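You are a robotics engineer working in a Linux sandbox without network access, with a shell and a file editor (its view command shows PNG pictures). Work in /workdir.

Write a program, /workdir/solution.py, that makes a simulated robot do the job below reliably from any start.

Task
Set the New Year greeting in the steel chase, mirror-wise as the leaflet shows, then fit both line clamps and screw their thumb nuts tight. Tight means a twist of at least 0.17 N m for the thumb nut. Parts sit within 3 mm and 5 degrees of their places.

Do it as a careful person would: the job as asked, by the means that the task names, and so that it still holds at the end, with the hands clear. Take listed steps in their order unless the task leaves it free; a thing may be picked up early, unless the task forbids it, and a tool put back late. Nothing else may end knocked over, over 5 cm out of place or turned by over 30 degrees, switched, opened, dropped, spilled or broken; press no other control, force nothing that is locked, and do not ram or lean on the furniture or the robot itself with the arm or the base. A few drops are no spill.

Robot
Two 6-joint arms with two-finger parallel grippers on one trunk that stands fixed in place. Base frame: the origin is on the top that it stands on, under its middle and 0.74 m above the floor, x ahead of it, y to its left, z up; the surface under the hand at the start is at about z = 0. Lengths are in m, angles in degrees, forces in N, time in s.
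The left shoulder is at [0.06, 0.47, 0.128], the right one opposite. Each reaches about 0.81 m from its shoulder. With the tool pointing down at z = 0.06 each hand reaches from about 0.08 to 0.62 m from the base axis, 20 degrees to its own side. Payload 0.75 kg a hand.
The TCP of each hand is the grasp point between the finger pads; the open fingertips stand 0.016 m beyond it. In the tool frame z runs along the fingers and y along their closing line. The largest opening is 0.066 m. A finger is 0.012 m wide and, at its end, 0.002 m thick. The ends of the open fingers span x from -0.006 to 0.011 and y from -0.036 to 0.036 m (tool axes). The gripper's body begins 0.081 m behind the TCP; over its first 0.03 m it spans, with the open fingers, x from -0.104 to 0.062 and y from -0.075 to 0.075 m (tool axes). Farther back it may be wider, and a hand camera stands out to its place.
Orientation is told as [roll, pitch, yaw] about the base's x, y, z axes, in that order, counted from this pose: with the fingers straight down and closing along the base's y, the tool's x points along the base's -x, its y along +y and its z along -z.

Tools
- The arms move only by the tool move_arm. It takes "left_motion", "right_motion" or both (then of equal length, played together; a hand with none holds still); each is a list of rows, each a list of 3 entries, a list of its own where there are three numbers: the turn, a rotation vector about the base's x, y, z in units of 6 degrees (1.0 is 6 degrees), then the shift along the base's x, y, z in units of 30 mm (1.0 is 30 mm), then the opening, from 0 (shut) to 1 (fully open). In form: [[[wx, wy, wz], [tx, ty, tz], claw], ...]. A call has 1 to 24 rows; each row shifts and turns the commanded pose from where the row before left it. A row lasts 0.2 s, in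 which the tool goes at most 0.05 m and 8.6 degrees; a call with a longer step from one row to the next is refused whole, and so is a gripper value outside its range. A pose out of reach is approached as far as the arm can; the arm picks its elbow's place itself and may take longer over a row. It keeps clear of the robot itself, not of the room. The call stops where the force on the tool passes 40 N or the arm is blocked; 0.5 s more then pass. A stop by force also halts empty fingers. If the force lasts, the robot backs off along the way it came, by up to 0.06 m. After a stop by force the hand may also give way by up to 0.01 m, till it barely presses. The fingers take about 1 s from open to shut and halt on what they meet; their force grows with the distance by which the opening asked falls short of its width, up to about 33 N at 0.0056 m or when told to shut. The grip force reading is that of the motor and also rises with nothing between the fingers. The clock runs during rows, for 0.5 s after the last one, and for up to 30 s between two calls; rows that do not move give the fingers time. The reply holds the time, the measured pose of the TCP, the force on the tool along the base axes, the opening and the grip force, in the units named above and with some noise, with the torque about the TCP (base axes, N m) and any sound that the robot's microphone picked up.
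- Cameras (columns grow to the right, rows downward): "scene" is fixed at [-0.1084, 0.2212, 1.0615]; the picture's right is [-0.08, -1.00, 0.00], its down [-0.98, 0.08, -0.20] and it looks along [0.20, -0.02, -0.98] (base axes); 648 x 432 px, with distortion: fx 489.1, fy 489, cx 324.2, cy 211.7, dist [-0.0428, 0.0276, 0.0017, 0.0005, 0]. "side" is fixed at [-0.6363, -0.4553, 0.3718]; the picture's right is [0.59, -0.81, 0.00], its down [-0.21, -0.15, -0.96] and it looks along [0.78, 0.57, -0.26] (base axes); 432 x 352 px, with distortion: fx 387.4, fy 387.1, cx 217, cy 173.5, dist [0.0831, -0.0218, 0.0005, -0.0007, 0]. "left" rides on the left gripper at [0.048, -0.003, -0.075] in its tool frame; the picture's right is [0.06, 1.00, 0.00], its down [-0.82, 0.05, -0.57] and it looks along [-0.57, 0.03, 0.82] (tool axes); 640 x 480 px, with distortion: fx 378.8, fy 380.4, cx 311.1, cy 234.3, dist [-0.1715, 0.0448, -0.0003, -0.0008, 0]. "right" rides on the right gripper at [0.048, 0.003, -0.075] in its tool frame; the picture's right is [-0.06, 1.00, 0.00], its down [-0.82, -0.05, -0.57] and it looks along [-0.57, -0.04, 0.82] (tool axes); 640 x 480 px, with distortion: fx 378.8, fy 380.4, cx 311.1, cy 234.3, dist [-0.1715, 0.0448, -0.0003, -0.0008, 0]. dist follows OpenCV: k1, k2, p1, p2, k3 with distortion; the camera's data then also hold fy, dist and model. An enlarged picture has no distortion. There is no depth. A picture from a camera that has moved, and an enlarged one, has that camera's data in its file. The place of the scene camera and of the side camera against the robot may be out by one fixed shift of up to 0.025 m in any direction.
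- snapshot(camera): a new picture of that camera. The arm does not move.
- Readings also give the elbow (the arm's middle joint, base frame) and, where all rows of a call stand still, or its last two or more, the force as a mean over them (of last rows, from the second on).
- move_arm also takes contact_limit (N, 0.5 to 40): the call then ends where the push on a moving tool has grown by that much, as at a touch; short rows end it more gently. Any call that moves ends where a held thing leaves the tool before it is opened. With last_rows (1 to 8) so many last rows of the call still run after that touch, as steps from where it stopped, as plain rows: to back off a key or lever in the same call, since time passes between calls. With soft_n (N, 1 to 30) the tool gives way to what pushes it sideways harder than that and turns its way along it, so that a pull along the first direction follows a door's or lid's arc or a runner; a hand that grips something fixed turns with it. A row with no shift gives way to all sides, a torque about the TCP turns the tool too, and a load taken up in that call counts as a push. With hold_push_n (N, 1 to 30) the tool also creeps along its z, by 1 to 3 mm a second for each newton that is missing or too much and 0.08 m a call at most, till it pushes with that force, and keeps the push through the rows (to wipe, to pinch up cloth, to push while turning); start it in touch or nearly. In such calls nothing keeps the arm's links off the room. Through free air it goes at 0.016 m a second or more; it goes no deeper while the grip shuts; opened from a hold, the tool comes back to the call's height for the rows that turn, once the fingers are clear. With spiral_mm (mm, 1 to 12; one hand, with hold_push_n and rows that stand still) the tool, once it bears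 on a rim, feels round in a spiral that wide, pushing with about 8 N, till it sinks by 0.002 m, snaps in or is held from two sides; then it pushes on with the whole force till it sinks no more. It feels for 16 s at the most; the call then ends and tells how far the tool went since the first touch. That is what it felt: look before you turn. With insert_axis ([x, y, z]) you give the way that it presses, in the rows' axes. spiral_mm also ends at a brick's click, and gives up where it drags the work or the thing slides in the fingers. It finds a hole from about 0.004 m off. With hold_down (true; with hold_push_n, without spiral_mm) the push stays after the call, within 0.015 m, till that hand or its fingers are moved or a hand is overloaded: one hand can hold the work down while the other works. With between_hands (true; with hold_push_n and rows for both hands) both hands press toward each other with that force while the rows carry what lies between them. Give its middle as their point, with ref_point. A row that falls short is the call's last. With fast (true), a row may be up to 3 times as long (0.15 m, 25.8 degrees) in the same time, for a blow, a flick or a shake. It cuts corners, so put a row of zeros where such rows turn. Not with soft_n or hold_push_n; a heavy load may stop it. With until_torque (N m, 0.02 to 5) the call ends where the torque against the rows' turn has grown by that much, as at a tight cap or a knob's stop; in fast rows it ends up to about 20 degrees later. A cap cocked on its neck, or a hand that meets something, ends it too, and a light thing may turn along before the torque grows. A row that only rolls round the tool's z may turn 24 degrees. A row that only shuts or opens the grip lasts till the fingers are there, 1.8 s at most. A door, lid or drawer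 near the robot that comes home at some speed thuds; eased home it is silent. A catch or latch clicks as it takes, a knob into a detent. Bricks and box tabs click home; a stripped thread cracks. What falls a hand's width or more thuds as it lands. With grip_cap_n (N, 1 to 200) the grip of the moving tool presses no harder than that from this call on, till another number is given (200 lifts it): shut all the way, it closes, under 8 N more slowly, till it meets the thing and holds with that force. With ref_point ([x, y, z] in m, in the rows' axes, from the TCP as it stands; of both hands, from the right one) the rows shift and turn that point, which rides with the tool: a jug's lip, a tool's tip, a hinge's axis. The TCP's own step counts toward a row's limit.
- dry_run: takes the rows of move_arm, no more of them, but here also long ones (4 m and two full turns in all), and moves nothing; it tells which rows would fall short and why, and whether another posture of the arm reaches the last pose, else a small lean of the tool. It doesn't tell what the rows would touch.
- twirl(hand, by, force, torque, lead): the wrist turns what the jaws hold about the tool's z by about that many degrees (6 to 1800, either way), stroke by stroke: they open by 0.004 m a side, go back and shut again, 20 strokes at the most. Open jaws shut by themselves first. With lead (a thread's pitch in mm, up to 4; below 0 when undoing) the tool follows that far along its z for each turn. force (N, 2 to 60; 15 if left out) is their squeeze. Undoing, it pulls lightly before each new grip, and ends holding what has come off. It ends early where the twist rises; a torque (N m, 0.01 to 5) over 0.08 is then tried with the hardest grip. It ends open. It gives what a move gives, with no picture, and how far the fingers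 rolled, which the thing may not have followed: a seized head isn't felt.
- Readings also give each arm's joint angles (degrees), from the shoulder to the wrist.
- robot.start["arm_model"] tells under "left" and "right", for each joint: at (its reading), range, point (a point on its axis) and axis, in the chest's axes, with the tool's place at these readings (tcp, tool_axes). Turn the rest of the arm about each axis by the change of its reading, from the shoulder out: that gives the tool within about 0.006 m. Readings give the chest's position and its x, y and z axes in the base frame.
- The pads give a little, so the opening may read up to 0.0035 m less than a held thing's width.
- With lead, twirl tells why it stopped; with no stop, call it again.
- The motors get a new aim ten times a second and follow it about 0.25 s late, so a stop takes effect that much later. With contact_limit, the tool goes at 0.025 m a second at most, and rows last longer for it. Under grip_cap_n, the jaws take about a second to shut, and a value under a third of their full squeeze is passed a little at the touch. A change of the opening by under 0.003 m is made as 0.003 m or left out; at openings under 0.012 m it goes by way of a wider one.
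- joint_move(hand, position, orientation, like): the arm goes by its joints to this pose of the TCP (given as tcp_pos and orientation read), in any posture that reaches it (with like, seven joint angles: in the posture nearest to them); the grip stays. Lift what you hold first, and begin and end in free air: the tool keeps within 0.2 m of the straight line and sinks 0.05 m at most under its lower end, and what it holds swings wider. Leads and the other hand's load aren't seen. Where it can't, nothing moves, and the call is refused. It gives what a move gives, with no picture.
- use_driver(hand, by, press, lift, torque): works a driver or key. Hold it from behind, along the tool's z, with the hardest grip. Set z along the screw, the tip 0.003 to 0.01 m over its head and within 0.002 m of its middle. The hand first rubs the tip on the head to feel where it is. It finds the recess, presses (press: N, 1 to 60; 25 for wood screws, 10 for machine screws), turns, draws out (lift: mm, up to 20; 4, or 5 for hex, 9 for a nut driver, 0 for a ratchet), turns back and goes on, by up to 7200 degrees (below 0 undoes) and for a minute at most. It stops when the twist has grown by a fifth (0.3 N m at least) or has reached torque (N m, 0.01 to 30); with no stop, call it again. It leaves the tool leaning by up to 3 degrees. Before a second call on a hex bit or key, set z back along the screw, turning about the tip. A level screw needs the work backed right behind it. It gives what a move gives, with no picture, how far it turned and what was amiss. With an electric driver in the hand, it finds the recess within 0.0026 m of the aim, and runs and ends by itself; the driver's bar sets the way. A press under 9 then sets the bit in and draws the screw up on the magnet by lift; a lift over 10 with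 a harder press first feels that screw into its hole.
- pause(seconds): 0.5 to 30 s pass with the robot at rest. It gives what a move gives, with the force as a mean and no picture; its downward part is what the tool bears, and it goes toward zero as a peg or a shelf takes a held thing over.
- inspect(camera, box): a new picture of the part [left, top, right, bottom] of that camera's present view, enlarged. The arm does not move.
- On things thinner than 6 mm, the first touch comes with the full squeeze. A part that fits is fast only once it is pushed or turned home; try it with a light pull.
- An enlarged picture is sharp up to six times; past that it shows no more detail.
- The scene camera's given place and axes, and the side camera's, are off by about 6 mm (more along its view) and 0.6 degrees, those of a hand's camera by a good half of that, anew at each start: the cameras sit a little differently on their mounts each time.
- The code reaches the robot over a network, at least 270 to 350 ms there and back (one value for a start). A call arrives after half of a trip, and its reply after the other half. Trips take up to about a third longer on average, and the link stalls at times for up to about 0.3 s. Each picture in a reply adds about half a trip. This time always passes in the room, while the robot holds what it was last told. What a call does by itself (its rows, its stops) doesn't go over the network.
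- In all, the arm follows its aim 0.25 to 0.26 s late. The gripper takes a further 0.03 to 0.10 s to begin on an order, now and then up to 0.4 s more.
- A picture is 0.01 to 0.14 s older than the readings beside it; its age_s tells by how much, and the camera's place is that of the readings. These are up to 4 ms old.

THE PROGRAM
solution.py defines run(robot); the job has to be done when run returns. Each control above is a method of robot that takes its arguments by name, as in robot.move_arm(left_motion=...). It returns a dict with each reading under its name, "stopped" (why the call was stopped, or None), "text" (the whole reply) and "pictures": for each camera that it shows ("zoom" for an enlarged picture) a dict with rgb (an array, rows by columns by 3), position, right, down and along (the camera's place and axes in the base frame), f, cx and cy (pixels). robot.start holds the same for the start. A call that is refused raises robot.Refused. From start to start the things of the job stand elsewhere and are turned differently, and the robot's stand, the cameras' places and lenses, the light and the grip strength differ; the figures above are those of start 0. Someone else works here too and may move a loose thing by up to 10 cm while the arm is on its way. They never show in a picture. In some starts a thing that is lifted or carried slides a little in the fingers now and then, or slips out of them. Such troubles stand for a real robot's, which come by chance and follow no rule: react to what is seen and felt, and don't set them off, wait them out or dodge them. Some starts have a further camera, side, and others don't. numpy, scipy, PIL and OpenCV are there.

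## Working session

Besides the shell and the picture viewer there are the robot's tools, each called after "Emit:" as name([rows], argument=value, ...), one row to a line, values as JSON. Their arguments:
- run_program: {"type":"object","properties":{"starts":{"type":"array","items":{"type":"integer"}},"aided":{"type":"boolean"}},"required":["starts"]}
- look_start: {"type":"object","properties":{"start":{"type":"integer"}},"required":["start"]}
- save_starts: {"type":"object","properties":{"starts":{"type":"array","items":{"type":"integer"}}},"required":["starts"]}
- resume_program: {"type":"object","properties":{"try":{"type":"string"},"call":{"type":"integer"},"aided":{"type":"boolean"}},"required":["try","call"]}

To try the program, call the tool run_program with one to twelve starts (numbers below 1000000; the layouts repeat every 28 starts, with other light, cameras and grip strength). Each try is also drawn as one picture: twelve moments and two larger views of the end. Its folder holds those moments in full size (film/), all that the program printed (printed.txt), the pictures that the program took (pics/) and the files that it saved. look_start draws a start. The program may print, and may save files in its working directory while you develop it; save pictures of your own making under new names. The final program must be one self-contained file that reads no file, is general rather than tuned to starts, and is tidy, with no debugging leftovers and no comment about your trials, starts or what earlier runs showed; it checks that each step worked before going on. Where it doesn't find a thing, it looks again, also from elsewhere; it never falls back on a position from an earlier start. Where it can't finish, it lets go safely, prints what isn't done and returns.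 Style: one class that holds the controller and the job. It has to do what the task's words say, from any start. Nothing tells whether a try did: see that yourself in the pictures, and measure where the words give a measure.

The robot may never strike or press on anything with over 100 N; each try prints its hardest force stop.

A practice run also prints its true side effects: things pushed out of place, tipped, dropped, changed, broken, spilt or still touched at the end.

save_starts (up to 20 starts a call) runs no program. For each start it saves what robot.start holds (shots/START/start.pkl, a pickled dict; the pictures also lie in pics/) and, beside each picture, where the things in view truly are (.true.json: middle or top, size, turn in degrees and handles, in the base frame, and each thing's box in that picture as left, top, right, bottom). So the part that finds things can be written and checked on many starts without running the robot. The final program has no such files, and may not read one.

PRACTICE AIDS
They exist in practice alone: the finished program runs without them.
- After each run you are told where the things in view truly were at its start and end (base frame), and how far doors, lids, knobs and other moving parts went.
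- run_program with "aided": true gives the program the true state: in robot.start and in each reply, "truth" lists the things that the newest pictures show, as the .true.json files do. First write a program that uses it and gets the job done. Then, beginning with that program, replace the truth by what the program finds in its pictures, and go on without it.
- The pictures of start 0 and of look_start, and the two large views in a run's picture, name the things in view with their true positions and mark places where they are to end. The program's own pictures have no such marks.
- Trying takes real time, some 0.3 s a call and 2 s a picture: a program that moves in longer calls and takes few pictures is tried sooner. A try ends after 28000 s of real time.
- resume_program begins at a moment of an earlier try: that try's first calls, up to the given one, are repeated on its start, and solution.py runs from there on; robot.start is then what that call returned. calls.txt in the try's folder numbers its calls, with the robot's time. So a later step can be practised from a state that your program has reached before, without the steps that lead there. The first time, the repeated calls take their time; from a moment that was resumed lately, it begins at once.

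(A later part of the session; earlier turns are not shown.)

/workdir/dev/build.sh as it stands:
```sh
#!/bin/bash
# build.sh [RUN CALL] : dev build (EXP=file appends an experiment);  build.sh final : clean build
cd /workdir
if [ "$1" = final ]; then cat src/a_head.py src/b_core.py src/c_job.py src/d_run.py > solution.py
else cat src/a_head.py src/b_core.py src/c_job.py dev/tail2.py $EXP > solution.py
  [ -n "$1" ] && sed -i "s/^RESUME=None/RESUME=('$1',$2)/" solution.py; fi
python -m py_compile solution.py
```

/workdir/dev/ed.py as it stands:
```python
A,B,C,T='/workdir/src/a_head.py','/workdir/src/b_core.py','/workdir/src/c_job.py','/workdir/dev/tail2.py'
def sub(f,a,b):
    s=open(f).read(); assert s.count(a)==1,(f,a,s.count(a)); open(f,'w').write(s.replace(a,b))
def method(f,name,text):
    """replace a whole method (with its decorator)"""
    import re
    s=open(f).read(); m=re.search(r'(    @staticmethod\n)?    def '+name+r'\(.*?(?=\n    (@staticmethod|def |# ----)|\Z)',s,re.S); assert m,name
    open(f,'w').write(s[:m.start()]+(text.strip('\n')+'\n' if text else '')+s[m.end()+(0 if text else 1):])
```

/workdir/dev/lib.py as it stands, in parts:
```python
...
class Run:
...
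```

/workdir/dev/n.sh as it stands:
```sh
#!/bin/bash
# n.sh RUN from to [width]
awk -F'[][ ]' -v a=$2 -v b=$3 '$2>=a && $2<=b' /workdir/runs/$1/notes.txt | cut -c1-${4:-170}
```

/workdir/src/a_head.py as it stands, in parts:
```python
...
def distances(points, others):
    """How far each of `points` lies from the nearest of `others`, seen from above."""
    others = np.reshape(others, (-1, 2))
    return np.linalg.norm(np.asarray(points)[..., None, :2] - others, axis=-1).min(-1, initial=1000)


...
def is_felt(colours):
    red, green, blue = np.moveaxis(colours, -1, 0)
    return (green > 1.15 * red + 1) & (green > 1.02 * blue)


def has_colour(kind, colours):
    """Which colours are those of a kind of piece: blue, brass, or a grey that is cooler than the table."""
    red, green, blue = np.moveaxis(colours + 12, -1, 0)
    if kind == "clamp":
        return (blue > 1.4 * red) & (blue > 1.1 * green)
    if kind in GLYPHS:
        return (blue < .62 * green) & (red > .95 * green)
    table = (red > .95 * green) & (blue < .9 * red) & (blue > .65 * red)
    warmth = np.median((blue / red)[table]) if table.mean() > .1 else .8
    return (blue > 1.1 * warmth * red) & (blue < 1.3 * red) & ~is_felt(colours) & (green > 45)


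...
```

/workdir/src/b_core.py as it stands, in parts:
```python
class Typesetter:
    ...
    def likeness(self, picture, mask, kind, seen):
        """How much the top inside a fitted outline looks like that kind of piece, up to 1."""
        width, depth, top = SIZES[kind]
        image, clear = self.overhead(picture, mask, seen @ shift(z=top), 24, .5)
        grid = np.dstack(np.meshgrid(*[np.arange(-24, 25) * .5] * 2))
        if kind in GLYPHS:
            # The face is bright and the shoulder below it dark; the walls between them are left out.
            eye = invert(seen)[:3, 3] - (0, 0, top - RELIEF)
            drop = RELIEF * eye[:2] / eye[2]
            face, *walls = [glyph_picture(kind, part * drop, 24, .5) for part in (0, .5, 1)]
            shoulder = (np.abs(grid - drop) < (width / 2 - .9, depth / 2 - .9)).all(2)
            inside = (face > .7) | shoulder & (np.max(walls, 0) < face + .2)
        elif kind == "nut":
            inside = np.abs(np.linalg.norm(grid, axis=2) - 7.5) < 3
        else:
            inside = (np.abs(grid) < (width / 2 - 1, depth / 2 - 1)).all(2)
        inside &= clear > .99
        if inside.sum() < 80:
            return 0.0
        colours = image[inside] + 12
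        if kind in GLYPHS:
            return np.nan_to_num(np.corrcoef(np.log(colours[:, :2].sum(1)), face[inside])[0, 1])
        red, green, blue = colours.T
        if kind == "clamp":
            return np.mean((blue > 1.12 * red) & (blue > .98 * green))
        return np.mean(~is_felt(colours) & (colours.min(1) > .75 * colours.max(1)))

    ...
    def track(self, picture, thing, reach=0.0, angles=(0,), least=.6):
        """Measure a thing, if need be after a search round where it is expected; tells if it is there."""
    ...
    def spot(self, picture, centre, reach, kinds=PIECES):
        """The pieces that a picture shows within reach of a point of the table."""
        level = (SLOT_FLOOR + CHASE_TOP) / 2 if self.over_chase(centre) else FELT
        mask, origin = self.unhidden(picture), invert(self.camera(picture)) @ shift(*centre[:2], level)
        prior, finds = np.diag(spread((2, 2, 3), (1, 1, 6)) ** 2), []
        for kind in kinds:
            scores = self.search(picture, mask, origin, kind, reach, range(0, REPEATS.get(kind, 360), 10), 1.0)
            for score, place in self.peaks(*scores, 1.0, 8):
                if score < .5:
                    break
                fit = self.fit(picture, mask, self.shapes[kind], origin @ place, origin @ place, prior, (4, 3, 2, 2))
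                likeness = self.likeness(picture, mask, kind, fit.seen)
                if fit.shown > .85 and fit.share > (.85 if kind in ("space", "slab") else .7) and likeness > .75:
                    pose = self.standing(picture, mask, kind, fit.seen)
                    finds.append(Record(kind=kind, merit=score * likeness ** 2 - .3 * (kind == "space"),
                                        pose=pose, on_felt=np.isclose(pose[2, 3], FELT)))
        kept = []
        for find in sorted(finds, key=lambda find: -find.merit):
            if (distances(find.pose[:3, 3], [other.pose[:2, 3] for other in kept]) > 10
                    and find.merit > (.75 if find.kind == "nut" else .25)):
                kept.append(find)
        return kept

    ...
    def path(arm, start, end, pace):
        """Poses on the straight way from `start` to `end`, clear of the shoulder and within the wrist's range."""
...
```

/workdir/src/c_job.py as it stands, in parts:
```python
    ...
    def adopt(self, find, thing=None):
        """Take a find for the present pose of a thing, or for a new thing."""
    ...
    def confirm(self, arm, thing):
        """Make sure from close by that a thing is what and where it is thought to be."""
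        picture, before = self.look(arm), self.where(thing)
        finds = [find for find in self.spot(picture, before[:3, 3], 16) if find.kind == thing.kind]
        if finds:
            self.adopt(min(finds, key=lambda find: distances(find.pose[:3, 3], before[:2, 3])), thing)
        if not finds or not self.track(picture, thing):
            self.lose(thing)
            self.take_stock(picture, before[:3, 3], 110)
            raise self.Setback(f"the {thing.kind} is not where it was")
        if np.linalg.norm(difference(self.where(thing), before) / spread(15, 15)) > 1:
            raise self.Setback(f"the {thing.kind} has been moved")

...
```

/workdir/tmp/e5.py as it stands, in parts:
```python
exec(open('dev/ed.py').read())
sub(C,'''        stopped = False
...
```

```bash
cd /workdir; python - <<'E'
exec(open('dev/ed.py').read())
sub(B,"return np.mean(~is_felt(colours) & (colours.min(1) > .75 * colours.max(1)))","return np.mean(~is_felt(colours) & (blue < 1.65 * red) & (blue > .7 * np.maximum(red, green)))")
sub(A,"return (blue > 1.4 * red) & (blue > 1.1 * green)","return (blue > 1.5 * red) & (blue > 1.18 * green)")
sub(A,"(blue < 1.3 * red) & ~is_felt","(blue < 1.5 * red) & ~is_felt")
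sub(B,'''find.merit > (.75 if find.kind == "nut" else .25)''','''find.merit > (.75 if find.kind == "nut" else .2)''')
sub(C,'''        finds = [find for find in self.spot(picture, before[:3, 3], 16) if find.kind == thing.kind]
        if finds:
            self.adopt(min(finds, key=lambda find: distances(find.pose[:3, 3], before[:2, 3])), thing)
        if not finds or not self.track(picture, thing):
''','''        finds = self.spot(picture, before[:3, 3], 16)
        alike = [find for find in finds if find.kind == thing.kind]
        if alike:
            self.adopt(min(alike, key=lambda find: distances(find.pose[:3, 3], before[:2, 3])), thing)
        if not (self.track(picture, thing) if alike else not finds and self.track(picture, thing, 3, least=.85)):
''')
E
dev/build.sh; grep -hE "SETBACK|LUMP|REFUSED" runs/033_start{16,22,40,56}/notes.txt | cut -c1-150; grep -h "WRING" runs/033*/notes.txt | cut -c1-30 | awk '{printf "%s ", $4}'; echo; grep -hE "sunk/[2-9]" runs/033*/notes.txt | cut -c1-120;  grep -hE "held FAIL" runs/033*/notes.txt | grep -v "like 0.[234]" | cut -c1-120; dev/n.sh 033_start56 446 456 130 | grep -v "track chase"
```

```text
[312 425s] SETBACK the 2 slipped out
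[320 436s]  LUMP 2 [187.2 232.1] [189.3 227.1   0.  -41.6] [18.6 14.2] 
[338 464s]  LUMP 2 [186.2 289. ] [186.3 287.2   7.   34. ] [19.8 14.9] true 2 [192. 288.  19.] tilt 180
[372 519s]  LUMP 2 [190.2 295.2] [185.2 281.8   7.   64.5] [24.2 14.5] true 2 [191. 283.  16.] tilt 90
[395 555s]  LUMP 2 [189.2 290.2] none true 2 [190. 279.  19.] tilt 0
[284 389s] SETBACK the 7 slipped out
[292 400s]  LUMP 7 [ 131.1 -139.2] [ 133.1 -133.5    0.   -71.4] [20.9 17.3] true 7 [ 138. -132.    7.] tilt 90
[310 427s]  LUMP 7 [ 136.  -201.2] [ 137.1 -201.6    7.   -18.9] [22.3 18. ] true 7 [ 141. -200.   14.] tilt 90
[336 476s]  LUMP 7 [ 131.1 -194.7] none true 7 [ 140. -198.   19.] tilt 0
[252 342s] SETBACK the star slipped out
[459 618s] SETBACK the left arm does not get there
[416 561s] SETBACK the clamp slipped out
[450 605s] SETBACK the left arm does not get there
0.27 0.3 0.33 0.38 0.35 0.43 0.27 0.35 0.42 0.34 0.46 0.34 0.33 0.42 0.3 0.33 0.26 0.29 
[167 244s]   sunk/2 [38.  21.   9.3  0.1  0.2  0.1] err [0. 0. 0.] F [ 0.4 -0.4  6. ] op 16.9
[219 306s]   sunk/2 [-32.2  21.3   7.9   0.7  -0.3   0.2] err [0. 0. 0.] F [-2.8  0.6  4.2] op 17.3
[169 248s]   sunk/2 [-6.1 21.7  8.  -0.3  0.  -0.2] err [0. 0. 0.] F [-1.7  0.2  4.7] op 16.9
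[218 316s]   sunk/2 [-34.6  21.    7.8  -0.3  -0.5   0.5] err [0. 0. 0.] F [6.3 1.8 7.2] op 16.9
[364 508s]   sunk/2 [ 27.2 -20.8   7.1  -0.4  -0.7  -0.2] err [0. 0. 0.] F [-2.6 -1.5  4.2] op 16.9
[411 579s]   sunk/2 [ -72.7   21.6   17.     3.6   -0.8 -179.6] err [0. 0. 0.] F [ 0.6 -0.2  1.3] op 17.4
[437 619s]   sunk/2 [ 72.6 -20.4  16.7  -0.1   2.6  -0.1] err [0. 0. 0.] F [ 1.6 -0.4  3.4] op 17.4
[133 200s]   sunk/2 [11.9 21.3  7.9 -0.1 -0.7 -0.1] err [0. 0. 0.] F [-2.4 -0.4  2.5] op 17.1
[225 325s]    track space held FAIL sh 0.92 vis 0.44 like 0.57 surp 0.9 [ 0.5 -0.1  2.1 -0.   0.2 -0. ]
[227 327s]    track space held FAIL sh 0.95 vis 0.44 like 0.56 surp 0.8 [ 0.4 -0.1  1.8  0.   0.2  0. ]
[231 331s]    track space held FAIL sh 0.94 vis 0.44 like 0.57 surp 0.9 [ 0.5 -0.1  2.  -0.   0.2 -0. ]
[233 333s]    track space held FAIL sh 0.93 vis 0.44 like 0.56 surp 0.7 [ 0.4 -0.1  1.6  0.   0.2  0. ]
[237 337s]    track space held FAIL sh 0.92 vis 0.44 like 0.57 surp 0.9 [ 0.5 -0.1  2.1 -0.   0.3 -0. ]
[239 339s]    track space held FAIL sh 0.88 vis 0.44 like 0.53 surp 0.8 [ 0.4 -0.1  1.8 -0.   0.3 -0. ]
[446 599s]  plan left nut cost 1.5 head -0 tilt 0 [131.4 328.6]
[449 603s]    spot [131.4 328.6] 16 nut:0.98@131,329,7/0
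[449 603s]    track nut  OK sh 1.00 vis 1.00 like 1.00 surp 0.1 [ 0.1  0.  -0.2  0.  -0.   0.1]
[450 605s] TEXT ["left hand out of reach, approached as far as the arm can: row 2 (row 2: the arm would meet the robot's body; s"]
[450 605s] SETBACK the left arm does not get there
[451 607s] STEP 15 nut
[452 607s] TEXT ["left hand would fall short: row 2 (row 2: the arm would meet the robot's body; short by 0.02 m and 0.0 degrees"]
[453 607s] TEXT ["left hand would fall short: row 2 (row 2: the arm would meet the robot's body; short by 0.018 m and 0.0 degree"]
[454 607s] TEXT ["left hand would fall short: row 2 (row 2: the arm would meet the robot's body; short by 0.021 m and 0.0 degree"]
[455 607s]  plan left nut cost 1.3 head -90 tilt 0 [131.4 328.6]
```

Emit:
run_program(starts=[18,1001,1002,1003,1004,1005,1006,1007,1008,1009,1010,1011], aided=true)

```text
start 18: the program ran to its end; ended at 1020 s after 771 calls; force stops 0; side effects: none; picture: runs/034_start18/film.png
truly, at the start (base frame, m): steel type chase middle [0.219, -0.007, 0.015], turned -56.0 degrees; blank spacer middle [0.232, -0.177, 0.017], turned -89.0 degrees; letter h type middle [0.239, 0.295, 0.019], turned -90.0 degrees; letter a type middle [0.139, 0.244, 0.019], turned -90.0 degrees; letter p type middle [0.182, -0.178, 0.019], turned -89.0 degrees; letter p type middle [0.089, 0.296, 0.019], turned -90.0 degrees; letter y type middle [0.189, 0.191, 0.019], turned -90.0 degrees; blank spacer middle [0.089, 0.192, 0.017], turned -90.0 degrees; line clamp middle [0.239, 0.22, 0.013], turned -90.0 degrees; star type middle [0.183, -0.23, 0.019], turned -89.0 degrees; figure two type middle [0.233, -0.229, 0.019], turned -89.0 degrees; figure nought type middle [0.134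, -0.282, 0.019], turned -89.0 degrees; figure two type middle [0.089, 0.244, 0.019], turned -90.0 degrees; figure seven type middle [0.132, -0.178, 0.019], turned -89.0 degrees; star type middle [0.139, 0.296, 0.019], turned -90.0 degrees; line clamp middle [0.283, -0.204, 0.013], turned -89.0 degrees
truly, at the end (base frame, m): steel type chase middle [0.219, -0.007, 0.015], turned -56.0 degrees; blank spacer middle [0.262, -0.034, 0.018], turned -56.0 degrees; letter h type middle [0.254, -0.022, 0.02], turned -56.0 degrees; letter a type middle [0.245, -0.008, 0.02], turned -56.0 degrees; letter p type middle [0.236, 0.005, 0.02], turned -56.0 degrees; letter p type middle [0.228, 0.017, 0.02], turned -56.0 degrees; letter y type middle [0.219, 0.03, 0.02], turned -56.0 degrees; blank spacer middle [0.211, 0.041, 0.018], turned -56.0 degrees; line clamp middle [0.195, 0.065, 0.014], turned 124.0 degrees; star type middle [0.179, 0.014, 0.02], turned -56.0 degrees; figure two type middle [0.197, -0.012, 0.02], turned -56.0 degrees; figure nought type middle [0.205, -0.023, 0.02], turned -56.0 degrees; figure two type middle [0.212, -0.035, 0.02], turned -56.0 degrees; figure seven type middle [0.189, -0.001, 0.02], turned -56.0 degrees; star type middle [0.223, -0.05, 0.02], turned -56.0 degrees; line clamp middle [0.243, -0.08, 0.014], turned -56.0 degrees
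The greeting is set, both clamps are fitted and both nuts are tight.
worst [1. 0. 0.]
cpu 68 setbacks ['155:the P is not where it was']

start 1001: the program ran to its end; ended at 998 s after 768 calls; force stops 0; side effects: none; picture: runs/034_start1001/film.png
truly, at the start (base frame, m): steel type chase middle [0.266, 0.018, 0.015], turned -103.0 degrees; blank spacer middle [0.221, -0.188, 0.017], turned -95.0 degrees; letter h type middle [0.333, 0.34, 0.019], turned -97.0 degrees; letter a type middle [0.227, 0.299, 0.019], turned -97.0 degrees; letter p type middle [0.171, -0.184, 0.019], turned -95.0 degrees; letter p type middle [0.184, 0.357, 0.019], turned -97.0 degrees; letter y type middle [0.271, 0.242, 0.019], turned -97.0 degrees; blank spacer middle [0.172, 0.253, 0.017], turned -97.0 degrees; line clamp middle [0.324, 0.265, 0.013], turned -97.0 degrees; star type middle [0.166, -0.235, 0.019], turned -95.0 degrees; figure two type middle [0.216, -0.24, 0.019], turned -95.0 degrees; figure nought type middle [0.112, -0.283, 0.019], turned -95.0 degrees; figure two type middle [0.178, 0.305, 0.019], turned -97.0 degrees; figure seven type middle [0.121, -0.179, 0.019], turned -95.0 degrees; star type middle [0.233, 0.351, 0.019], turned -97.0 degrees; line clamp middle [0.268, -0.22, 0.013], turned -95.0 degrees
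truly, at the end (base frame, m): steel type chase middle [0.266, 0.018, 0.015], turned -103.0 degrees; blank spacer middle [0.276, -0.032, 0.018], turned -103.0 degrees; letter h type middle [0.28, -0.018, 0.02], turned -103.0 degrees; letter a type middle [0.283, -0.002, 0.02], turned -103.0 degrees; letter p type middle [0.29, 0.028, 0.02], turned -103.0 degrees; letter p type middle [0.287, 0.014, 0.02], turned -103.0 degrees; letter y type middle [0.293, 0.043, 0.02], turned -102.0 degrees; blank spacer middle [0.297, 0.056, 0.018], turned -103.0 degrees; line clamp middle [0.303, 0.084, 0.014], turned 77.0 degrees; star type middle [0.237, -0.014, 0.02], turned -103.0 degrees; figure two type middle [0.241, 0.003, 0.02], turned -103.0 degrees; figure nought type middle [0.244, 0.017, 0.02], turned -102.0 degrees; figure two type middle [0.247, 0.031, 0.02], turned -102.0 degrees; figure seven type middle [0.251, 0.044, 0.02], turned -102.0 degrees; star type middle [0.254, 0.061, 0.02], turned -103.0 degrees; line clamp middle [0.229, -0.049, 0.014], turned -103.0 degrees
The greeting is set, both clamps are fitted and both nuts are tight.
worst [1.1 1.  0. ]
cpu 64 setbacks []

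start 1002: the program ran to its end; ended at 991 s after 769 calls; force stops 0; side effects: none; picture: runs/034_start1002/film.png
truly, at the start (base frame, m): steel type chase middle [0.222, 0.021, 0.015], turned -74.0 degrees; blank spacer middle [0.189, -0.186, 0.017], turned -74.0 degrees; letter h type middle [0.257, 0.36, 0.019], turned -78.0 degrees; letter a type middle [0.17, 0.288, 0.019], turned -78.0 degrees; letter p type middle [0.141, -0.2, 0.019], turned -74.0 degrees; letter p type middle [0.11, 0.328, 0.019], turned -78.0 degrees; letter y type middle [0.23, 0.248, 0.019], turned -78.0 degrees; blank spacer middle [0.133, 0.227, 0.017], turned -78.0 degrees; line clamp middle [0.273, 0.287, 0.013], turned -78.0 degrees; star type middle [0.155, -0.25, 0.019], turned -74.0 degrees; figure two type middle [0.203, -0.236, 0.019], turned -74.0 degrees; figure nought type middle [0.122, -0.314, 0.019], turned -74.0 degrees; figure two type middle [0.121, 0.278, 0.019], turned -78.0 degrees; figure seven type middle [0.093, -0.214, 0.019], turned -74.0 degrees; star type middle [0.159, 0.339, 0.019], turned -78.0 degrees; line clamp middle [0.244, -0.199, 0.013], turned -74.0 degrees
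truly, at the end (base frame, m): steel type chase middle [0.222, 0.021, 0.015], turned -74.0 degrees; blank spacer middle [0.254, -0.018, 0.018], turned -74.0 degrees; letter h type middle [0.251, -0.005, 0.02], turned -74.0 degrees; letter a type middle [0.246, 0.012, 0.02], turned -74.0 degrees; letter p type middle [0.242, 0.027, 0.02], turned -74.0 degrees; letter p type middle [0.238, 0.041, 0.02], turned -74.0 degrees; letter y type middle [0.234, 0.056, 0.02], turned -74.0 degrees; blank spacer middle [0.23, 0.069, 0.018], turned -74.0 degrees; line clamp middle [0.222, 0.098, 0.014], turned 106.0 degrees; star type middle [0.212, -0.021, 0.02], turned -74.0 degrees; figure two type middle [0.2, 0.023, 0.02], turned -74.0 degrees; figure nought type middle [0.203, 0.01, 0.02], turned -73.0 degrees; figure two type middle [0.207, -0.004, 0.02], turned -74.0 degrees; figure seven type middle [0.196, 0.036, 0.02], turned -74.0 degrees; star type middle [0.191, 0.053, 0.02], turned -74.0 degrees; line clamp middle [0.222, -0.055, 0.014], turned -74.0 degrees
The greeting is set, both clamps are fitted and both nuts are tight.
worst [1.2 1.  0. ]
cpu 69 setbacks ['599:the nut is not where it was']

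start 1003: the program ran to its end; ended at 996 s after 753 calls; force stops 0; side effects: none; picture: runs/034_start1003/film.png
truly, at the start (base frame, m): steel type chase middle [0.167, 0.0, 0.015], turned -95.0 degrees; blank spacer middle [0.168, -0.203, 0.017], turned -108.0 degrees; letter h type middle [0.202, 0.308, 0.019], turned -90.0 degrees; letter a type middle [0.102, 0.256, 0.019], turned -90.0 degrees; letter p type middle [0.121, -0.187, 0.019], turned -108.0 degrees; letter p type middle [0.052, 0.308, 0.019], turned -90.0 degrees; letter y type middle [0.152, 0.204, 0.019], turned -90.0 degrees; blank spacer middle [0.052, 0.204, 0.017], turned -90.0 degrees; line clamp middle [0.202, 0.234, 0.013], turned -90.0 degrees; star type middle [0.104, -0.237, 0.019], turned -108.0 degrees; figure two type middle [0.152, -0.252, 0.019], turned -108.0 degrees; figure nought type middle [0.041, -0.271, 0.019], turned -108.0 degrees; figure two type middle [0.052, 0.256, 0.019], turned -90.0 degrees; figure seven type middle [0.073, -0.172, 0.019], turned -108.0 degrees; star type middle [0.102, 0.308, 0.019], turned -90.0 degrees; line clamp middle [0.207, -0.245, 0.013], turned -108.0 degrees
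truly, at the end (base frame, m): steel type chase middle [0.167, 0.001, 0.015], turned -95.0 degrees; blank spacer middle [0.183, -0.047, 0.018], turned -95.0 degrees; letter h type middle [0.185, -0.034, 0.02], turned -95.0 degrees; letter a type middle [0.186, -0.017, 0.02], turned -95.0 degrees; letter p type middle [0.187, -0.001, 0.02], turned -95.0 degrees; letter p type middle [0.189, 0.014, 0.02], turned -95.0 degrees; letter y type middle [0.19, 0.029, 0.02], turned -95.0 degrees; blank spacer middle [0.192, 0.043, 0.018], turned -95.0 degrees; line clamp middle [0.194, 0.071, 0.014], turned 85.0 degrees; star type middle [0.149, 0.042, 0.02], turned -95.0 degrees; figure two type middle [0.147, 0.011, 0.02], turned -95.0 degrees; figure nought type middle [0.145, -0.003, 0.02], turned -95.0 degrees; figure two type middle [0.144, -0.017, 0.02], turned -95.0 degrees; figure seven type middle [0.148, 0.024, 0.02], turned -95.0 degrees; star type middle [0.142, -0.036, 0.02], turned -95.0 degrees; line clamp middle [0.139, -0.071, 0.014], turned -95.0 degrees
The greeting is set, both clamps are fitted and both nuts are tight.
worst [1.8 0.  0. ]
cpu 62 setbacks []

start 1004: the program ran to its end; ended at 986 s after 740 calls; force stops 0; side effects: none; picture: runs/034_start1004/film.png
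truly, at the start (base frame, m): steel type chase middle [0.208, -0.033, 0.015], turned -82.0 degrees; blank spacer middle [0.152, -0.216, 0.017], turned -87.0 degrees; letter h type middle [0.212, 0.332, 0.019], turned -68.0 degrees; letter a type middle [0.138, 0.247, 0.019], turned -68.0 degrees; letter p type middle [0.102, -0.218, 0.019], turned -87.0 degrees; letter p type middle [0.073, 0.277, 0.019], turned -68.0 degrees; letter y type middle [0.204, 0.217, 0.019], turned -68.0 degrees; blank spacer middle [0.111, 0.18, 0.017], turned -68.0 degrees; line clamp middle [0.24, 0.262, 0.013], turned -68.0 degrees; star type middle [0.104, -0.27, 0.019], turned -87.0 degrees; figure two type middle [0.154, -0.268, 0.019], turned -87.0 degrees; figure nought type middle [0.057, -0.325, 0.019], turned -87.0 degrees; figure two type middle [0.092, 0.228, 0.019], turned -68.0 degrees; figure seven type middle [0.052, -0.221, 0.019], turned -87.0 degrees; star type middle [0.119, 0.295, 0.019], turned -68.0 degrees; line clamp middle [0.203, -0.241, 0.013], turned -87.0 degrees
truly, at the end (base frame, m): steel type chase middle [0.208, -0.033, 0.015], turned -82.0 degrees; blank spacer middle [0.235, -0.076, 0.018], turned -82.0 degrees; letter h type middle [0.233, -0.062, 0.02], turned -82.0 degrees; letter a type middle [0.231, -0.045, 0.02], turned -82.0 degrees; letter p type middle [0.228, -0.029, 0.02], turned -82.0 degrees; letter p type middle [0.226, -0.015, 0.02], turned -80.0 degrees; letter y type middle [0.224, 0.0, 0.02], turned -80.0 degrees; blank spacer middle [0.222, 0.014, 0.018], turned -82.0 degrees; line clamp middle [0.218, 0.042, 0.014], turned 98.0 degrees; star type middle [0.181, 0.003, 0.02], turned -82.0 degrees; figure two type middle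 [0.186, -0.028, 0.02], turned -82.0 degrees; figure nought type middle [0.187, -0.041, 0.02], turned -82.0 degrees; figure two type middle [0.189, -0.055, 0.02], turned -82.0 degrees; figure seven type middle [0.184, -0.015, 0.02], turned -82.0 degrees; star type middle [0.192, -0.074, 0.02], turned -82.0 degrees; line clamp middle [0.197, -0.109, 0.014], turned -82.0 degrees
The greeting is set, both clamps are fitted and both nuts are tight.
worst [1.5 2.  0. ]
cpu 57 setbacks []

start 1005: the program ran to its end; ended at 993 s after 746 calls; force stops 0; side effects: none; picture: runs/034_start1005/film.png
truly, at the start (base frame, m): steel type chase middle [0.16, -0.021, 0.015], turned -114.0 degrees; blank spacer middle [0.196, -0.196, 0.017], turned -91.0 degrees; letter h type middle [0.213, 0.285, 0.019], turned -102.0 degrees; letter a type middle [0.104, 0.255, 0.019], turned -102.0 degrees; letter p type middle [0.146, -0.195, 0.019], turned -91.0 degrees; letter p type middle [0.066, 0.316, 0.019], turned -102.0 degrees; letter y type middle [0.142, 0.193, 0.019], turned -102.0 degrees; blank spacer middle [0.045, 0.214, 0.017], turned -102.0 degrees; line clamp middle [0.197, 0.211, 0.013], turned -102.0 degrees; star type middle [0.145, -0.247, 0.019], turned -91.0 degrees; figure two type middle [0.195, -0.248, 0.019], turned -91.0 degrees; figure nought type middle [0.094, -0.298, 0.019], turned -91.0 degrees; figure two type middle [0.056, 0.265, 0.019], turned -102.0 degrees; figure seven type middle [0.096, -0.194, 0.019], turned -91.0 degrees; star type middle [0.115, 0.306, 0.019], turned -102.0 degrees; line clamp middle [0.246, -0.224, 0.013], turned -91.0 degrees
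truly, at the end (base frame, m): steel type chase middle [0.159, -0.021, 0.015], turned -113.0 degrees; blank spacer middle [0.161, -0.072, 0.018], turned -113.0 degrees; letter h type middle [0.166, -0.06, 0.02], turned -113.0 degrees; letter a type middle [0.173, -0.044, 0.02], turned -113.0 degrees; letter p type middle [0.179, -0.029, 0.02], turned -113.0 degrees; letter p type middle [0.185, -0.016, 0.02], turned -113.0 degrees; letter y type middle [0.191, -0.002, 0.02], turned -113.0 degrees; blank spacer middle [0.196, 0.011, 0.018], turned -113.0 degrees; line clamp middle [0.207, 0.038, 0.014], turned 67.0 degrees; star type middle [0.156, 0.023, 0.02], turned -112.0 degrees; figure two type middle [0.143, -0.005, 0.02], turned -113.0 degrees; figure nought type middle [0.138, -0.018, 0.02], turned -113.0 degrees; figure two type middle [0.132, -0.031, 0.02], turned -113.0 degrees; figure seven type middle [0.148, 0.007, 0.02], turned -113.0 degrees; star type middle [0.125, -0.048, 0.02], turned -113.0 degrees; line clamp middle [0.111, -0.08, 0.014], turned -113.0 degrees
The greeting is set, both clamps are fitted and both nuts are tight.
worst [1.7 1.  0. ]
cpu 62 setbacks []

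start 1006: the program ran to its end; ended at 1355 s after 917 calls; force stops 0; side effects: none; picture: runs/034_start1006/film.png
truly, at the start (base frame, m): steel type chase middle [0.367, 0.065, 0.015], turned 95.0 degrees; blank spacer middle [0.312, 0.313, 0.017], turned 75.0 degrees; letter h type middle [0.389, -0.266, 0.019], turned 112.0 degrees; letter a type middle [0.463, -0.181, 0.019], turned 112.0 degrees; letter p type middle [0.36, 0.3, 0.019], turned 75.0 degrees; letter p type middle [0.528, -0.21, 0.019], turned 112.0 degrees; letter y type middle [0.397, -0.151, 0.019], turned 112.0 degrees; blank spacer middle [0.49, -0.114, 0.017], turned 112.0 degrees; line clamp middle [0.361, -0.196, 0.013], turned 112.0 degrees; star type middle [0.374, 0.35, 0.019], turned 75.0 degrees; figure two type middle [0.325, 0.363, 0.019], turned 75.0 degrees; figure nought type middle [0.435, 0.388, 0.019], turned 75.0 degrees; figure two type middle [0.509, -0.162, 0.019], turned 112.0 degrees; figure seven type middle [0.409, 0.287, 0.019], turned 75.0 degrees; star type middle [0.482, -0.229, 0.019], turned 112.0 degrees; line clamp middle [0.271, 0.352, 0.013], turned 75.0 degrees
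truly, at the end (base frame, m): steel type chase middle [0.367, 0.065, 0.015], turned 95.0 degrees; blank spacer middle [0.343, 0.109, 0.018], turned 95.0 degrees; letter h type middle [0.344, 0.096, 0.02], turned 95.0 degrees; letter a type middle [0.345, 0.079, 0.02], turned 95.0 degrees; letter p type middle [0.346, 0.063, 0.02], turned 95.0 degrees; letter p type middle [0.348, 0.048, 0.02], turned 95.0 degrees; letter y type middle [0.349, 0.033, 0.02], turned 95.0 degrees; blank spacer middle [0.351, 0.02, 0.018], turned 95.0 degrees; line clamp middle [0.353, -0.009, 0.014], turned -85.0 degrees; star type middle [0.392, 0.028, 0.02], turned 95.0 degrees; figure two type middle [0.389, 0.059, 0.02], turned 95.0 degrees; figure nought type middle [0.388, 0.073, 0.02], turned 95.0 degrees; figure two type middle [0.386, 0.087, 0.02], turned 95.0 degrees; figure seven type middle [0.39, 0.046, 0.02], turned 95.0 degrees; star type middle [0.385, 0.105, 0.02], turned 95.0 degrees; line clamp middle [0.382, 0.14, 0.014], turned 95.0 degrees
~~~~~^^^^^^^^^^^^^^^^
  File "solution.py", line 1628, in persist
    return action()
  File "solution.py", line 1772, in carry_out
    if len(SETBACKS)>LIMIT: raise RuntimeError('too many setbacks')
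                            ^^^^^^^^^^^^^^^^^^^^^^^^^^^^^^^^^^^^^^^
RuntimeError: too many setbacks

worst [1.6 0.  0. ]
cpu 252 setbacks ['327:the 0 slipped out', '342:the 0 slipped out', '418:the star does not go in', '501:the nut slipped out', '820:the right arm does not get there', '821:the right arm does not get there', '826:the right arm fell short', '844:stopped in row 11 (right hand): the arm was blocke', '888:the right arm does not get there', '910:the right arm does not get there', '911:the right arm does not get there', '916:the right arm fell short']

start 1007: the program ran to its end; ended at 1112 s after 836 calls; force stops 0; side effects: none; picture: runs/034_start1007/film.png
truly, at the start (base frame, m): steel type chase middle [0.215, -0.01, 0.015], turned -122.0 degrees; blank spacer middle [0.201, -0.195, 0.017], turned -82.0 degrees; letter h type middle [0.288, 0.26, 0.019], turned -108.0 degrees; letter a type middle [0.177, 0.242, 0.019], turned -108.0 degrees; letter p type middle [0.151, -0.202, 0.019], turned -82.0 degrees; letter p type middle [0.145, 0.307, 0.019], turned -108.0 degrees; letter y type middle [0.208, 0.177, 0.019], turned -108.0 degrees; blank spacer middle [0.113, 0.208, 0.017], turned -108.0 degrees; line clamp middle [0.265, 0.189, 0.013], turned -108.0 degrees; star type middle [0.158, -0.253, 0.019], turned -82.0 degrees; figure two type middle [0.208, -0.247, 0.019], turned -82.0 degrees; figure nought type middle [0.116, -0.312, 0.019], turned -82.0 degrees; figure two type middle [0.129, 0.257, 0.019], turned -108.0 degrees; figure seven type middle [0.102, -0.209, 0.019], turned -82.0 degrees; star type middle [0.193, 0.291, 0.019], turned -108.0 degrees; line clamp middle [0.254, -0.216, 0.013],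 turned -82.0 degrees
truly, at the end (base frame, m): steel type chase middle [0.215, -0.009, 0.015], turned -122.0 degrees; blank spacer middle [0.208, -0.059, 0.018], turned -122.0 degrees; letter h type middle [0.216, -0.048, 0.02], turned -122.0 degrees; letter a type middle [0.225, -0.034, 0.02], turned -122.0 degrees; letter p type middle [0.234, -0.02, 0.02], turned -122.0 degrees; letter p type middle [0.241, -0.008, 0.02], turned -122.0 degrees; letter y type middle [0.249, 0.005, 0.02], turned -122.0 degrees; blank spacer middle [0.256, 0.016, 0.018], turned -122.0 degrees; line clamp middle [0.272, 0.042, 0.014], turned 58.0 degrees; star type middle [0.177, -0.03, 0.02], turned -122.0 degrees; figure two type middle [0.202, 0.009, 0.02], turned -122.0 degrees; figure nought type middle [0.194, -0.003, 0.02], turned -122.0 degrees; figure two type middle [0.187, -0.014, 0.02], turned -122.0 degrees; figure seven type middle [0.209, 0.02, 0.02], turned -122.0 degrees; star type middle [0.218, 0.035, 0.02], turned -122.0 degrees; line clamp middle [0.159, -0.06, 0.014], turned -122.0 degrees
The greeting is set, both clamps are fitted and both nuts are tight.
worst [1.6 0.  0. ]
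cpu 67 setbacks ['174:the P slipped out']

start 1008: the program ran to its end; ended at 1202 s after 861 calls; force stops 0; side effects: none; picture: runs/034_start1008/film.png
truly, at the start (base frame, m): steel type chase middle [0.193, 0.018, 0.015], turned -102.0 degrees; blank spacer middle [0.129, -0.194, 0.017], turned -100.0 degrees; letter h type middle [0.18, 0.332, 0.019], turned -84.0 degrees; letter a type middle [0.086, 0.27, 0.019], turned -84.0 degrees; letter p type middle [0.08, -0.186, 0.019], turned -100.0 degrees; letter p type middle [0.031, 0.317, 0.019], turned -84.0 degrees; letter y type middle [0.141, 0.223, 0.019], turned -84.0 degrees; blank spacer middle [0.042, 0.213, 0.017], turned -84.0 degrees; line clamp middle [0.188, 0.258, 0.013], turned -84.0 degrees; star type middle [0.071, -0.237, 0.019], turned -100.0 degrees; figure two type middle [0.12, -0.246, 0.019], turned -100.0 degrees; figure nought type middle [0.013, -0.28, 0.019], turned -100.0 degrees; figure two type middle [0.036, 0.265, 0.019], turned -84.0 degrees; figure seven type middle [0.031, -0.177, 0.019], turned -100.0 degrees; star type middle [0.081, 0.322, 0.019], turned -84.0 degrees; line clamp middle [0.174, -0.23, 0.013], turned -100.0 degrees
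truly, at the end (base frame, m): steel type chase middle [0.193, 0.018, 0.015], turned -101.0 degrees; blank spacer middle [0.204, -0.031, 0.018], turned 79.0 degrees; letter h type middle [0.207, -0.018, 0.02], turned -101.0 degrees; letter a type middle [0.211, -0.001, 0.02], turned -101.0 degrees; letter p type middle [0.214, 0.015, 0.02], turned -101.0 degrees; letter p type middle [0.216, 0.029, 0.02], turned -101.0 degrees; letter y type middle [0.219, 0.044, 0.02], turned -101.0 degrees; blank spacer middle [0.222, 0.057, 0.018], turned -101.0 degrees; line clamp middle [0.227, 0.087, 0.014], turned 79.0 degrees; star type middle [0.164, -0.015, 0.02], turned -101.0 degrees; figure two type middle [0.168, 0.003, 0.02], turned -101.0 degrees; figure nought type middle [0.171, 0.017, 0.02], turned -102.0 degrees; figure two type middle [0.174, 0.031, 0.02], turned -102.0 degrees; figure seven type middle [0.176, 0.044, 0.02], turned -101.0 degrees; star type middle [0.18, 0.062, 0.02], turned -101.0 degrees; line clamp middle [0.158, -0.049, 0.014], turned -101.0 degrees
The greeting is set, both clamps are fitted and both nuts are tight.
worst [  1.4 180.    0. ]
cpu 88 setbacks ['86:the space slipped out', '278:the Y is not where it was', '529:the left arm does not get there']

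start 1009: the program ran to its end; ended at 1204 s after 851 calls; force stops 0; side effects: none; picture: runs/034_start1009/film.png
truly, at the start (base frame, m): steel type chase middle [0.221, -0.006, 0.015], turned -119.0 degrees; blank spacer middle [0.211, -0.186, 0.017], turned -86.0 degrees; letter h type middle [0.177, 0.324, 0.019], turned -66.0 degrees; letter a type middle [0.107, 0.235, 0.019], turned -66.0 degrees; letter p type middle [0.161, -0.19, 0.019], turned -86.0 degrees; letter p type middle [0.04, 0.262, 0.019], turned -66.0 degrees; letter y type middle [0.174, 0.208, 0.019], turned -66.0 degrees; blank spacer middle [0.083, 0.167, 0.017], turned -66.0 degrees; line clamp middle [0.207, 0.256, 0.013], turned -66.0 degrees; star type middle [0.165, -0.242, 0.019], turned -86.0 degrees; figure two type middle [0.215, -0.238, 0.019], turned -86.0 degrees; figure nought type middle [0.119, -0.297, 0.019], turned -86.0 degrees; figure two type middle [0.061, 0.215, 0.019], turned -66.0 degrees; figure seven type middle [0.111, -0.193, 0.019], turned -86.0 degrees; star type middle [0.085, 0.283, 0.019], turned -66.0 degrees; line clamp middle [0.263, -0.21, 0.013], turned -86.0 degrees
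truly, at the end (base frame, m): steel type chase middle [0.221, -0.006, 0.015], turned -119.0 degrees; blank spacer middle [0.217, -0.056, 0.018], turned -119.0 degrees; letter h type middle [0.224, -0.044, 0.02], turned -119.0 degrees; letter a type middle [0.232, -0.029, 0.02], turned -119.0 degrees; letter p type middle [0.24, -0.015, 0.02], turned -119.0 degrees; letter p type middle [0.247, -0.003, 0.02], turned -119.0 degrees; letter y type middle [0.254, 0.011, 0.02], turned -119.0 degrees; blank spacer middle [0.261, 0.022, 0.018], turned -119.0 degrees; line clamp middle [0.275, 0.049, 0.014], turned 61.0 degrees; star type middle [0.184, -0.03, 0.02], turned -119.0 degrees; figure two type middle [0.207, 0.012, 0.02], turned -119.0 degrees; figure nought type middle [0.2, 0.0, 0.02], turned -119.0 degrees; figure two type middle [0.193, -0.012, 0.02], turned -119.0 degrees; figure seven type middle [0.213, 0.024, 0.02], turned -119.0 degrees; star type middle [0.222, 0.039, 0.02], turned -119.0 degrees; line clamp middle [0.167, -0.06, 0.014], turned -120.0 degrees
The greeting is set, both clamps are fitted and both nuts are tight.
worst [1.4 1.  0. ]
cpu 61 setbacks ['432:the clamp does not go in', '445:the clamp does not go in', '458:the clamp does not go in', '469:the star does not sit in its place']

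start 1010: the program ran to its end; ended at 1061 s after 769 calls; force stops 0; side effects: none; picture: runs/034_start1010/film.png
truly, at the start (base frame, m): steel type chase middle [0.212, -0.006, 0.015], turned -107.0 degrees; blank spacer middle [0.217, -0.206, 0.017], turned -97.0 degrees; letter h type middle [0.165, 0.337, 0.019], turned -60.0 degrees; letter a type middle [0.104, 0.242, 0.019], turned -60.0 degrees; letter p type middle [0.167, -0.2, 0.019], turned -97.0 degrees; letter p type middle [0.035, 0.262, 0.019], turned -60.0 degrees; letter y type middle [0.174, 0.222, 0.019], turned -60.0 degrees; blank spacer middle [0.087, 0.172, 0.017], turned -60.0 degrees; line clamp middle [0.202, 0.273, 0.013], turned -60.0 degrees; star type middle [0.161, -0.251, 0.019], turned -97.0 degrees; figure two type middle [0.21, -0.258, 0.019], turned -97.0 degrees; figure nought type middle [0.104, -0.296, 0.019], turned -97.0 degrees; figure two type middle [0.061, 0.217, 0.019], turned -60.0 degrees; figure seven type middle [0.118, -0.193, 0.019], turned -97.0 degrees; star type middle [0.078, 0.287, 0.019], turned -60.0 degrees; line clamp middle [0.263, -0.24, 0.013], turned -97.0 degrees
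truly, at the end (base frame, m): steel type chase middle [0.211, -0.006, 0.015], turned -107.0 degrees; blank spacer middle [0.218, -0.056, 0.018], turned -107.0 degrees; letter h type middle [0.222, -0.043, 0.02], turned -108.0 degrees; letter a type middle [0.227, -0.026, 0.02], turned -107.0 degrees; letter p type middle [0.236, 0.003, 0.02], turned -107.0 degrees; letter p type middle [0.232, -0.011, 0.02], turned -107.0 degrees; letter y type middle [0.241, 0.018, 0.02], turned -107.0 degrees; blank spacer middle [0.245, 0.03, 0.018], turned -107.0 degrees; line clamp middle [0.253, 0.059, 0.014], turned 73.0 degrees; star type middle [0.181, -0.035, 0.02], turned -107.0 degrees; figure two type middle [0.194, 0.009, 0.02], turned -107.0 degrees; figure nought type middle [0.19, -0.005, 0.02], turned -107.0 degrees; figure two type middle [0.186, -0.018, 0.02], turned -107.0 degrees; figure seven type middle [0.198, 0.021, 0.02], turned -107.0 degrees; star type middle [0.203, 0.038, 0.02], turned -107.0 degrees; line clamp middle [0.17, -0.07, 0.014], turned -107.0 degrees
The greeting is set, both clamps are fitted and both nuts are tight.
worst [2.1 1.  0. ]
cpu 70 setbacks ['600:the nut is not where it was']

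start 1011: the program ran to its end; ended at 1292 s after 895 calls; force stops 0; side effects: none; picture: runs/034_start1011/film.png
truly, at the start (base frame, m): steel type chase middle [0.147, 0.036, 0.015], turned -85.0 degrees; blank spacer middle [0.101, -0.17, 0.017], turned -67.0 degrees; letter h type middle [0.268, 0.331, 0.019], turned -90.0 degrees; letter a type middle [0.168, 0.278, 0.019], turned -90.0 degrees; letter p type middle [0.054, -0.189, 0.019], turned -67.0 degrees; letter p type middle [0.118, 0.33, 0.019], turned -90.0 degrees; letter y type middle [0.219, 0.226, 0.019], turned -90.0 degrees; blank spacer middle [0.119, 0.226, 0.017], turned -90.0 degrees; line clamp middle [0.269, 0.256, 0.013], turned -90.0 degrees; star type middle [0.075, -0.237, 0.019], turned -67.0 degrees; figure two type middle [0.121, -0.218, 0.019], turned -67.0 degrees; figure nought type middle [0.049, -0.304, 0.019], turned -67.0 degrees; figure two type middle [0.118, 0.278, 0.019], turned -90.0 degrees; figure seven type middle [0.008, -0.208, 0.019], turned -67.0 degrees; star type middle [0.168, 0.33, 0.019], turned -90.0 degrees; line clamp middle [0.157, -0.176, 0.013], turned -67.0 degrees
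truly, at the end (base frame, m): steel type chase middle [0.146, 0.037, 0.015], turned -85.0 degrees; blank spacer middle [0.163, 0.084, 0.018], turned -85.0 degrees; letter h type middle [0.17, 0.007, 0.02], turned -85.0 degrees; letter a type middle [0.168, 0.024, 0.02], turned -85.0 degrees; letter p type middle [0.167, 0.04, 0.02], turned -85.0 degrees; letter p type middle [0.166, 0.055, 0.02], turned -85.0 degrees; letter y type middle [0.164, 0.07, 0.02], turned -85.0 degrees; blank spacer middle [0.172, -0.006, 0.018], turned -85.0 degrees; line clamp middle [0.161, 0.112, 0.014], turned 95.0 degrees; star type middle [0.129, -0.002, 0.02], turned -85.0 degrees; figure two type middle [0.127, 0.016, 0.02], turned -85.0 degrees; figure nought type middle [0.126, 0.03, 0.02], turned -85.0 degrees; figure two type middle [0.125, 0.044, 0.02], turned -85.0 degrees; figure seven type middle [0.124, 0.057, 0.02], turned -85.0 degrees; star type middle [0.122, 0.075, 0.02], turned -85.0 degrees; line clamp middle [0.132, -0.038, 0.014], turned -85.0 degrees
The greeting is set, both clamps are fitted and both nuts are tight.
worst [1.5 0.  0. ]
cpu 76 setbacks ['238:the space does not go in', '248:the space does not go in', '253:the space has shifted in the fingers', '268:the space needs a new grip', '311:the star slipped out', '370:the left arm does not get there']
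```

```bash
cd /workdir; dev/n.sh 034_start1006 488 917 135 | grep -E "plan|picked|SETBACK|LUMP|STEP|STOP|nut:|ARC|WRING" | head -40; python - <<'E'
import sys;sys.path.insert(0,'dev')
from lib import *
R=Run('034_start1006');a=cv2.imread(R.files[max(R.files)]);b=cv2.imread('runs/034_start1006/pics/000_scene.png')
cv2.imwrite('tmp/m.png',cv2.resize(np.hstack([b[20:300,150:648],a[20:300,150:648]]),None,fx=1.7,fy=1.7,interpolation=cv2.INTER_CUBIC))
E
```

```text
[491 674s]   picked [0.2 0.  0. ] op 23.8 N 21.6
[501 688s] STOP stopped in row 3 (right hand): the held thing left the tool; the commanded pose is now the
[501 688s] SETBACK the nut slipped out
[502 689s] STEP 15 nut
[544 759s]    spot [406.7 -11.7] 90 nut:0.91@350,-17,16/-0 7:0.79@386,47,8/95 2:0.77@385,60,8/95 star:0.72@386,22,16/95
[574 820s]  LUMP nut [233.9  17.7] none true Y [349.  33.  20.] tilt 0
[583 838s]  LUMP nut [202.1 -77.8] none true clamp [353.  -9.  14.] tilt 0
[635 920s]    spot [301.3 429.3] 90 nut:0.97@284,425,7/0 R:0.79@382,400,7/76
[647 938s]  LUMP nut [234.6 236.6] none true space [343. 109.  18.] tilt 0
[652 947s]    spot [240. 440.] 90 nut:0.97@284,426,7/0
[677 997s]  LUMP nut [198.7  19.9] none true Y [349.  33.  20.] tilt 0
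[746 1116s]    spot [313.3 510. ] 90 nut:0.96@284,426,7/0
[798 1212s]    spot [324.2  -6.3] 90 nut:0.87@348,-17,16/-0 P:0.84@344,49,8/96 P:0.83@342,64,8/96 Y:0.78@346,34,8/95 A:0.72@341,80,8/96
[805 1227s]    spot [392.7   3.6] 90 nut:0.92@354,-22,16/-0 7:0.82@386,46,8/95 P:0.80@342,63,8/94 Y:0.78@345,33,8/95 H:0.77@339,97,8/95
[817 1246s]  LUMP nut [353.9 -21.8] [366.9 -23.3  16.  -84.6] [21.5  8.5] true clamp [353.  -9.  14.] tilt 0
[818 1246s]  plan right lump cost 8.1 head -90 tilt 30 [356.3 -24.3] -> [ 393.8 -149.5    7. ] J [ -34.   51. -101.] [31. 71. 63.]
[820 1252s] SETBACK the right arm does not get there
[821 1254s] SETBACK the right arm does not get there
[826 1262s] SETBACK the right arm fell short
[826 1262s] STEP 15 nut
[830 1268s]    spot [366.3 -24.3] 90 nut:0.94@351,-19,16/0 2:0.81@385,60,8/93 Y:0.81@346,34,8/95 7:0.77@387,47,8/95 star:0.72@389,29,8/
[844 1294s] STOP stopped in row 11 (right hand): the arm was blocked; the commanded pose is now the measure
[844 1294s] SETBACK stopped in row 11 (right hand): the arm was blocked; the commanded pose is now the measured one
[844 1294s] STEP 15 nut
[888 1310s] SETBACK the right arm does not get there
[895 1320s]    spot [337.1  31.4] 90 H:0.87@340,96,8/96 P:0.87@342,63,8/94 P:0.86@344,48,8/94 nut:0.86@355,-32,16/-0 A:0.81@341,79,8/95
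[907 1338s]  LUMP nut [355.2 -32.4] [366.9 -23.3  16.  -84.6] [21.   8.5] true clamp [353.  -9.  14.] tilt 0
[908 1338s]  plan right lump cost 7.9 head -90 tilt 30 [356.3 -24.3] -> [ 393.8 -149.5    7. ] J [ -34.   51. -101.] [31. 71. 63.]
[910 1345s] SETBACK the right arm does not get there
[911 1346s] SETBACK the right arm does not get there
[916 1354s] SETBACK the right arm fell short
```

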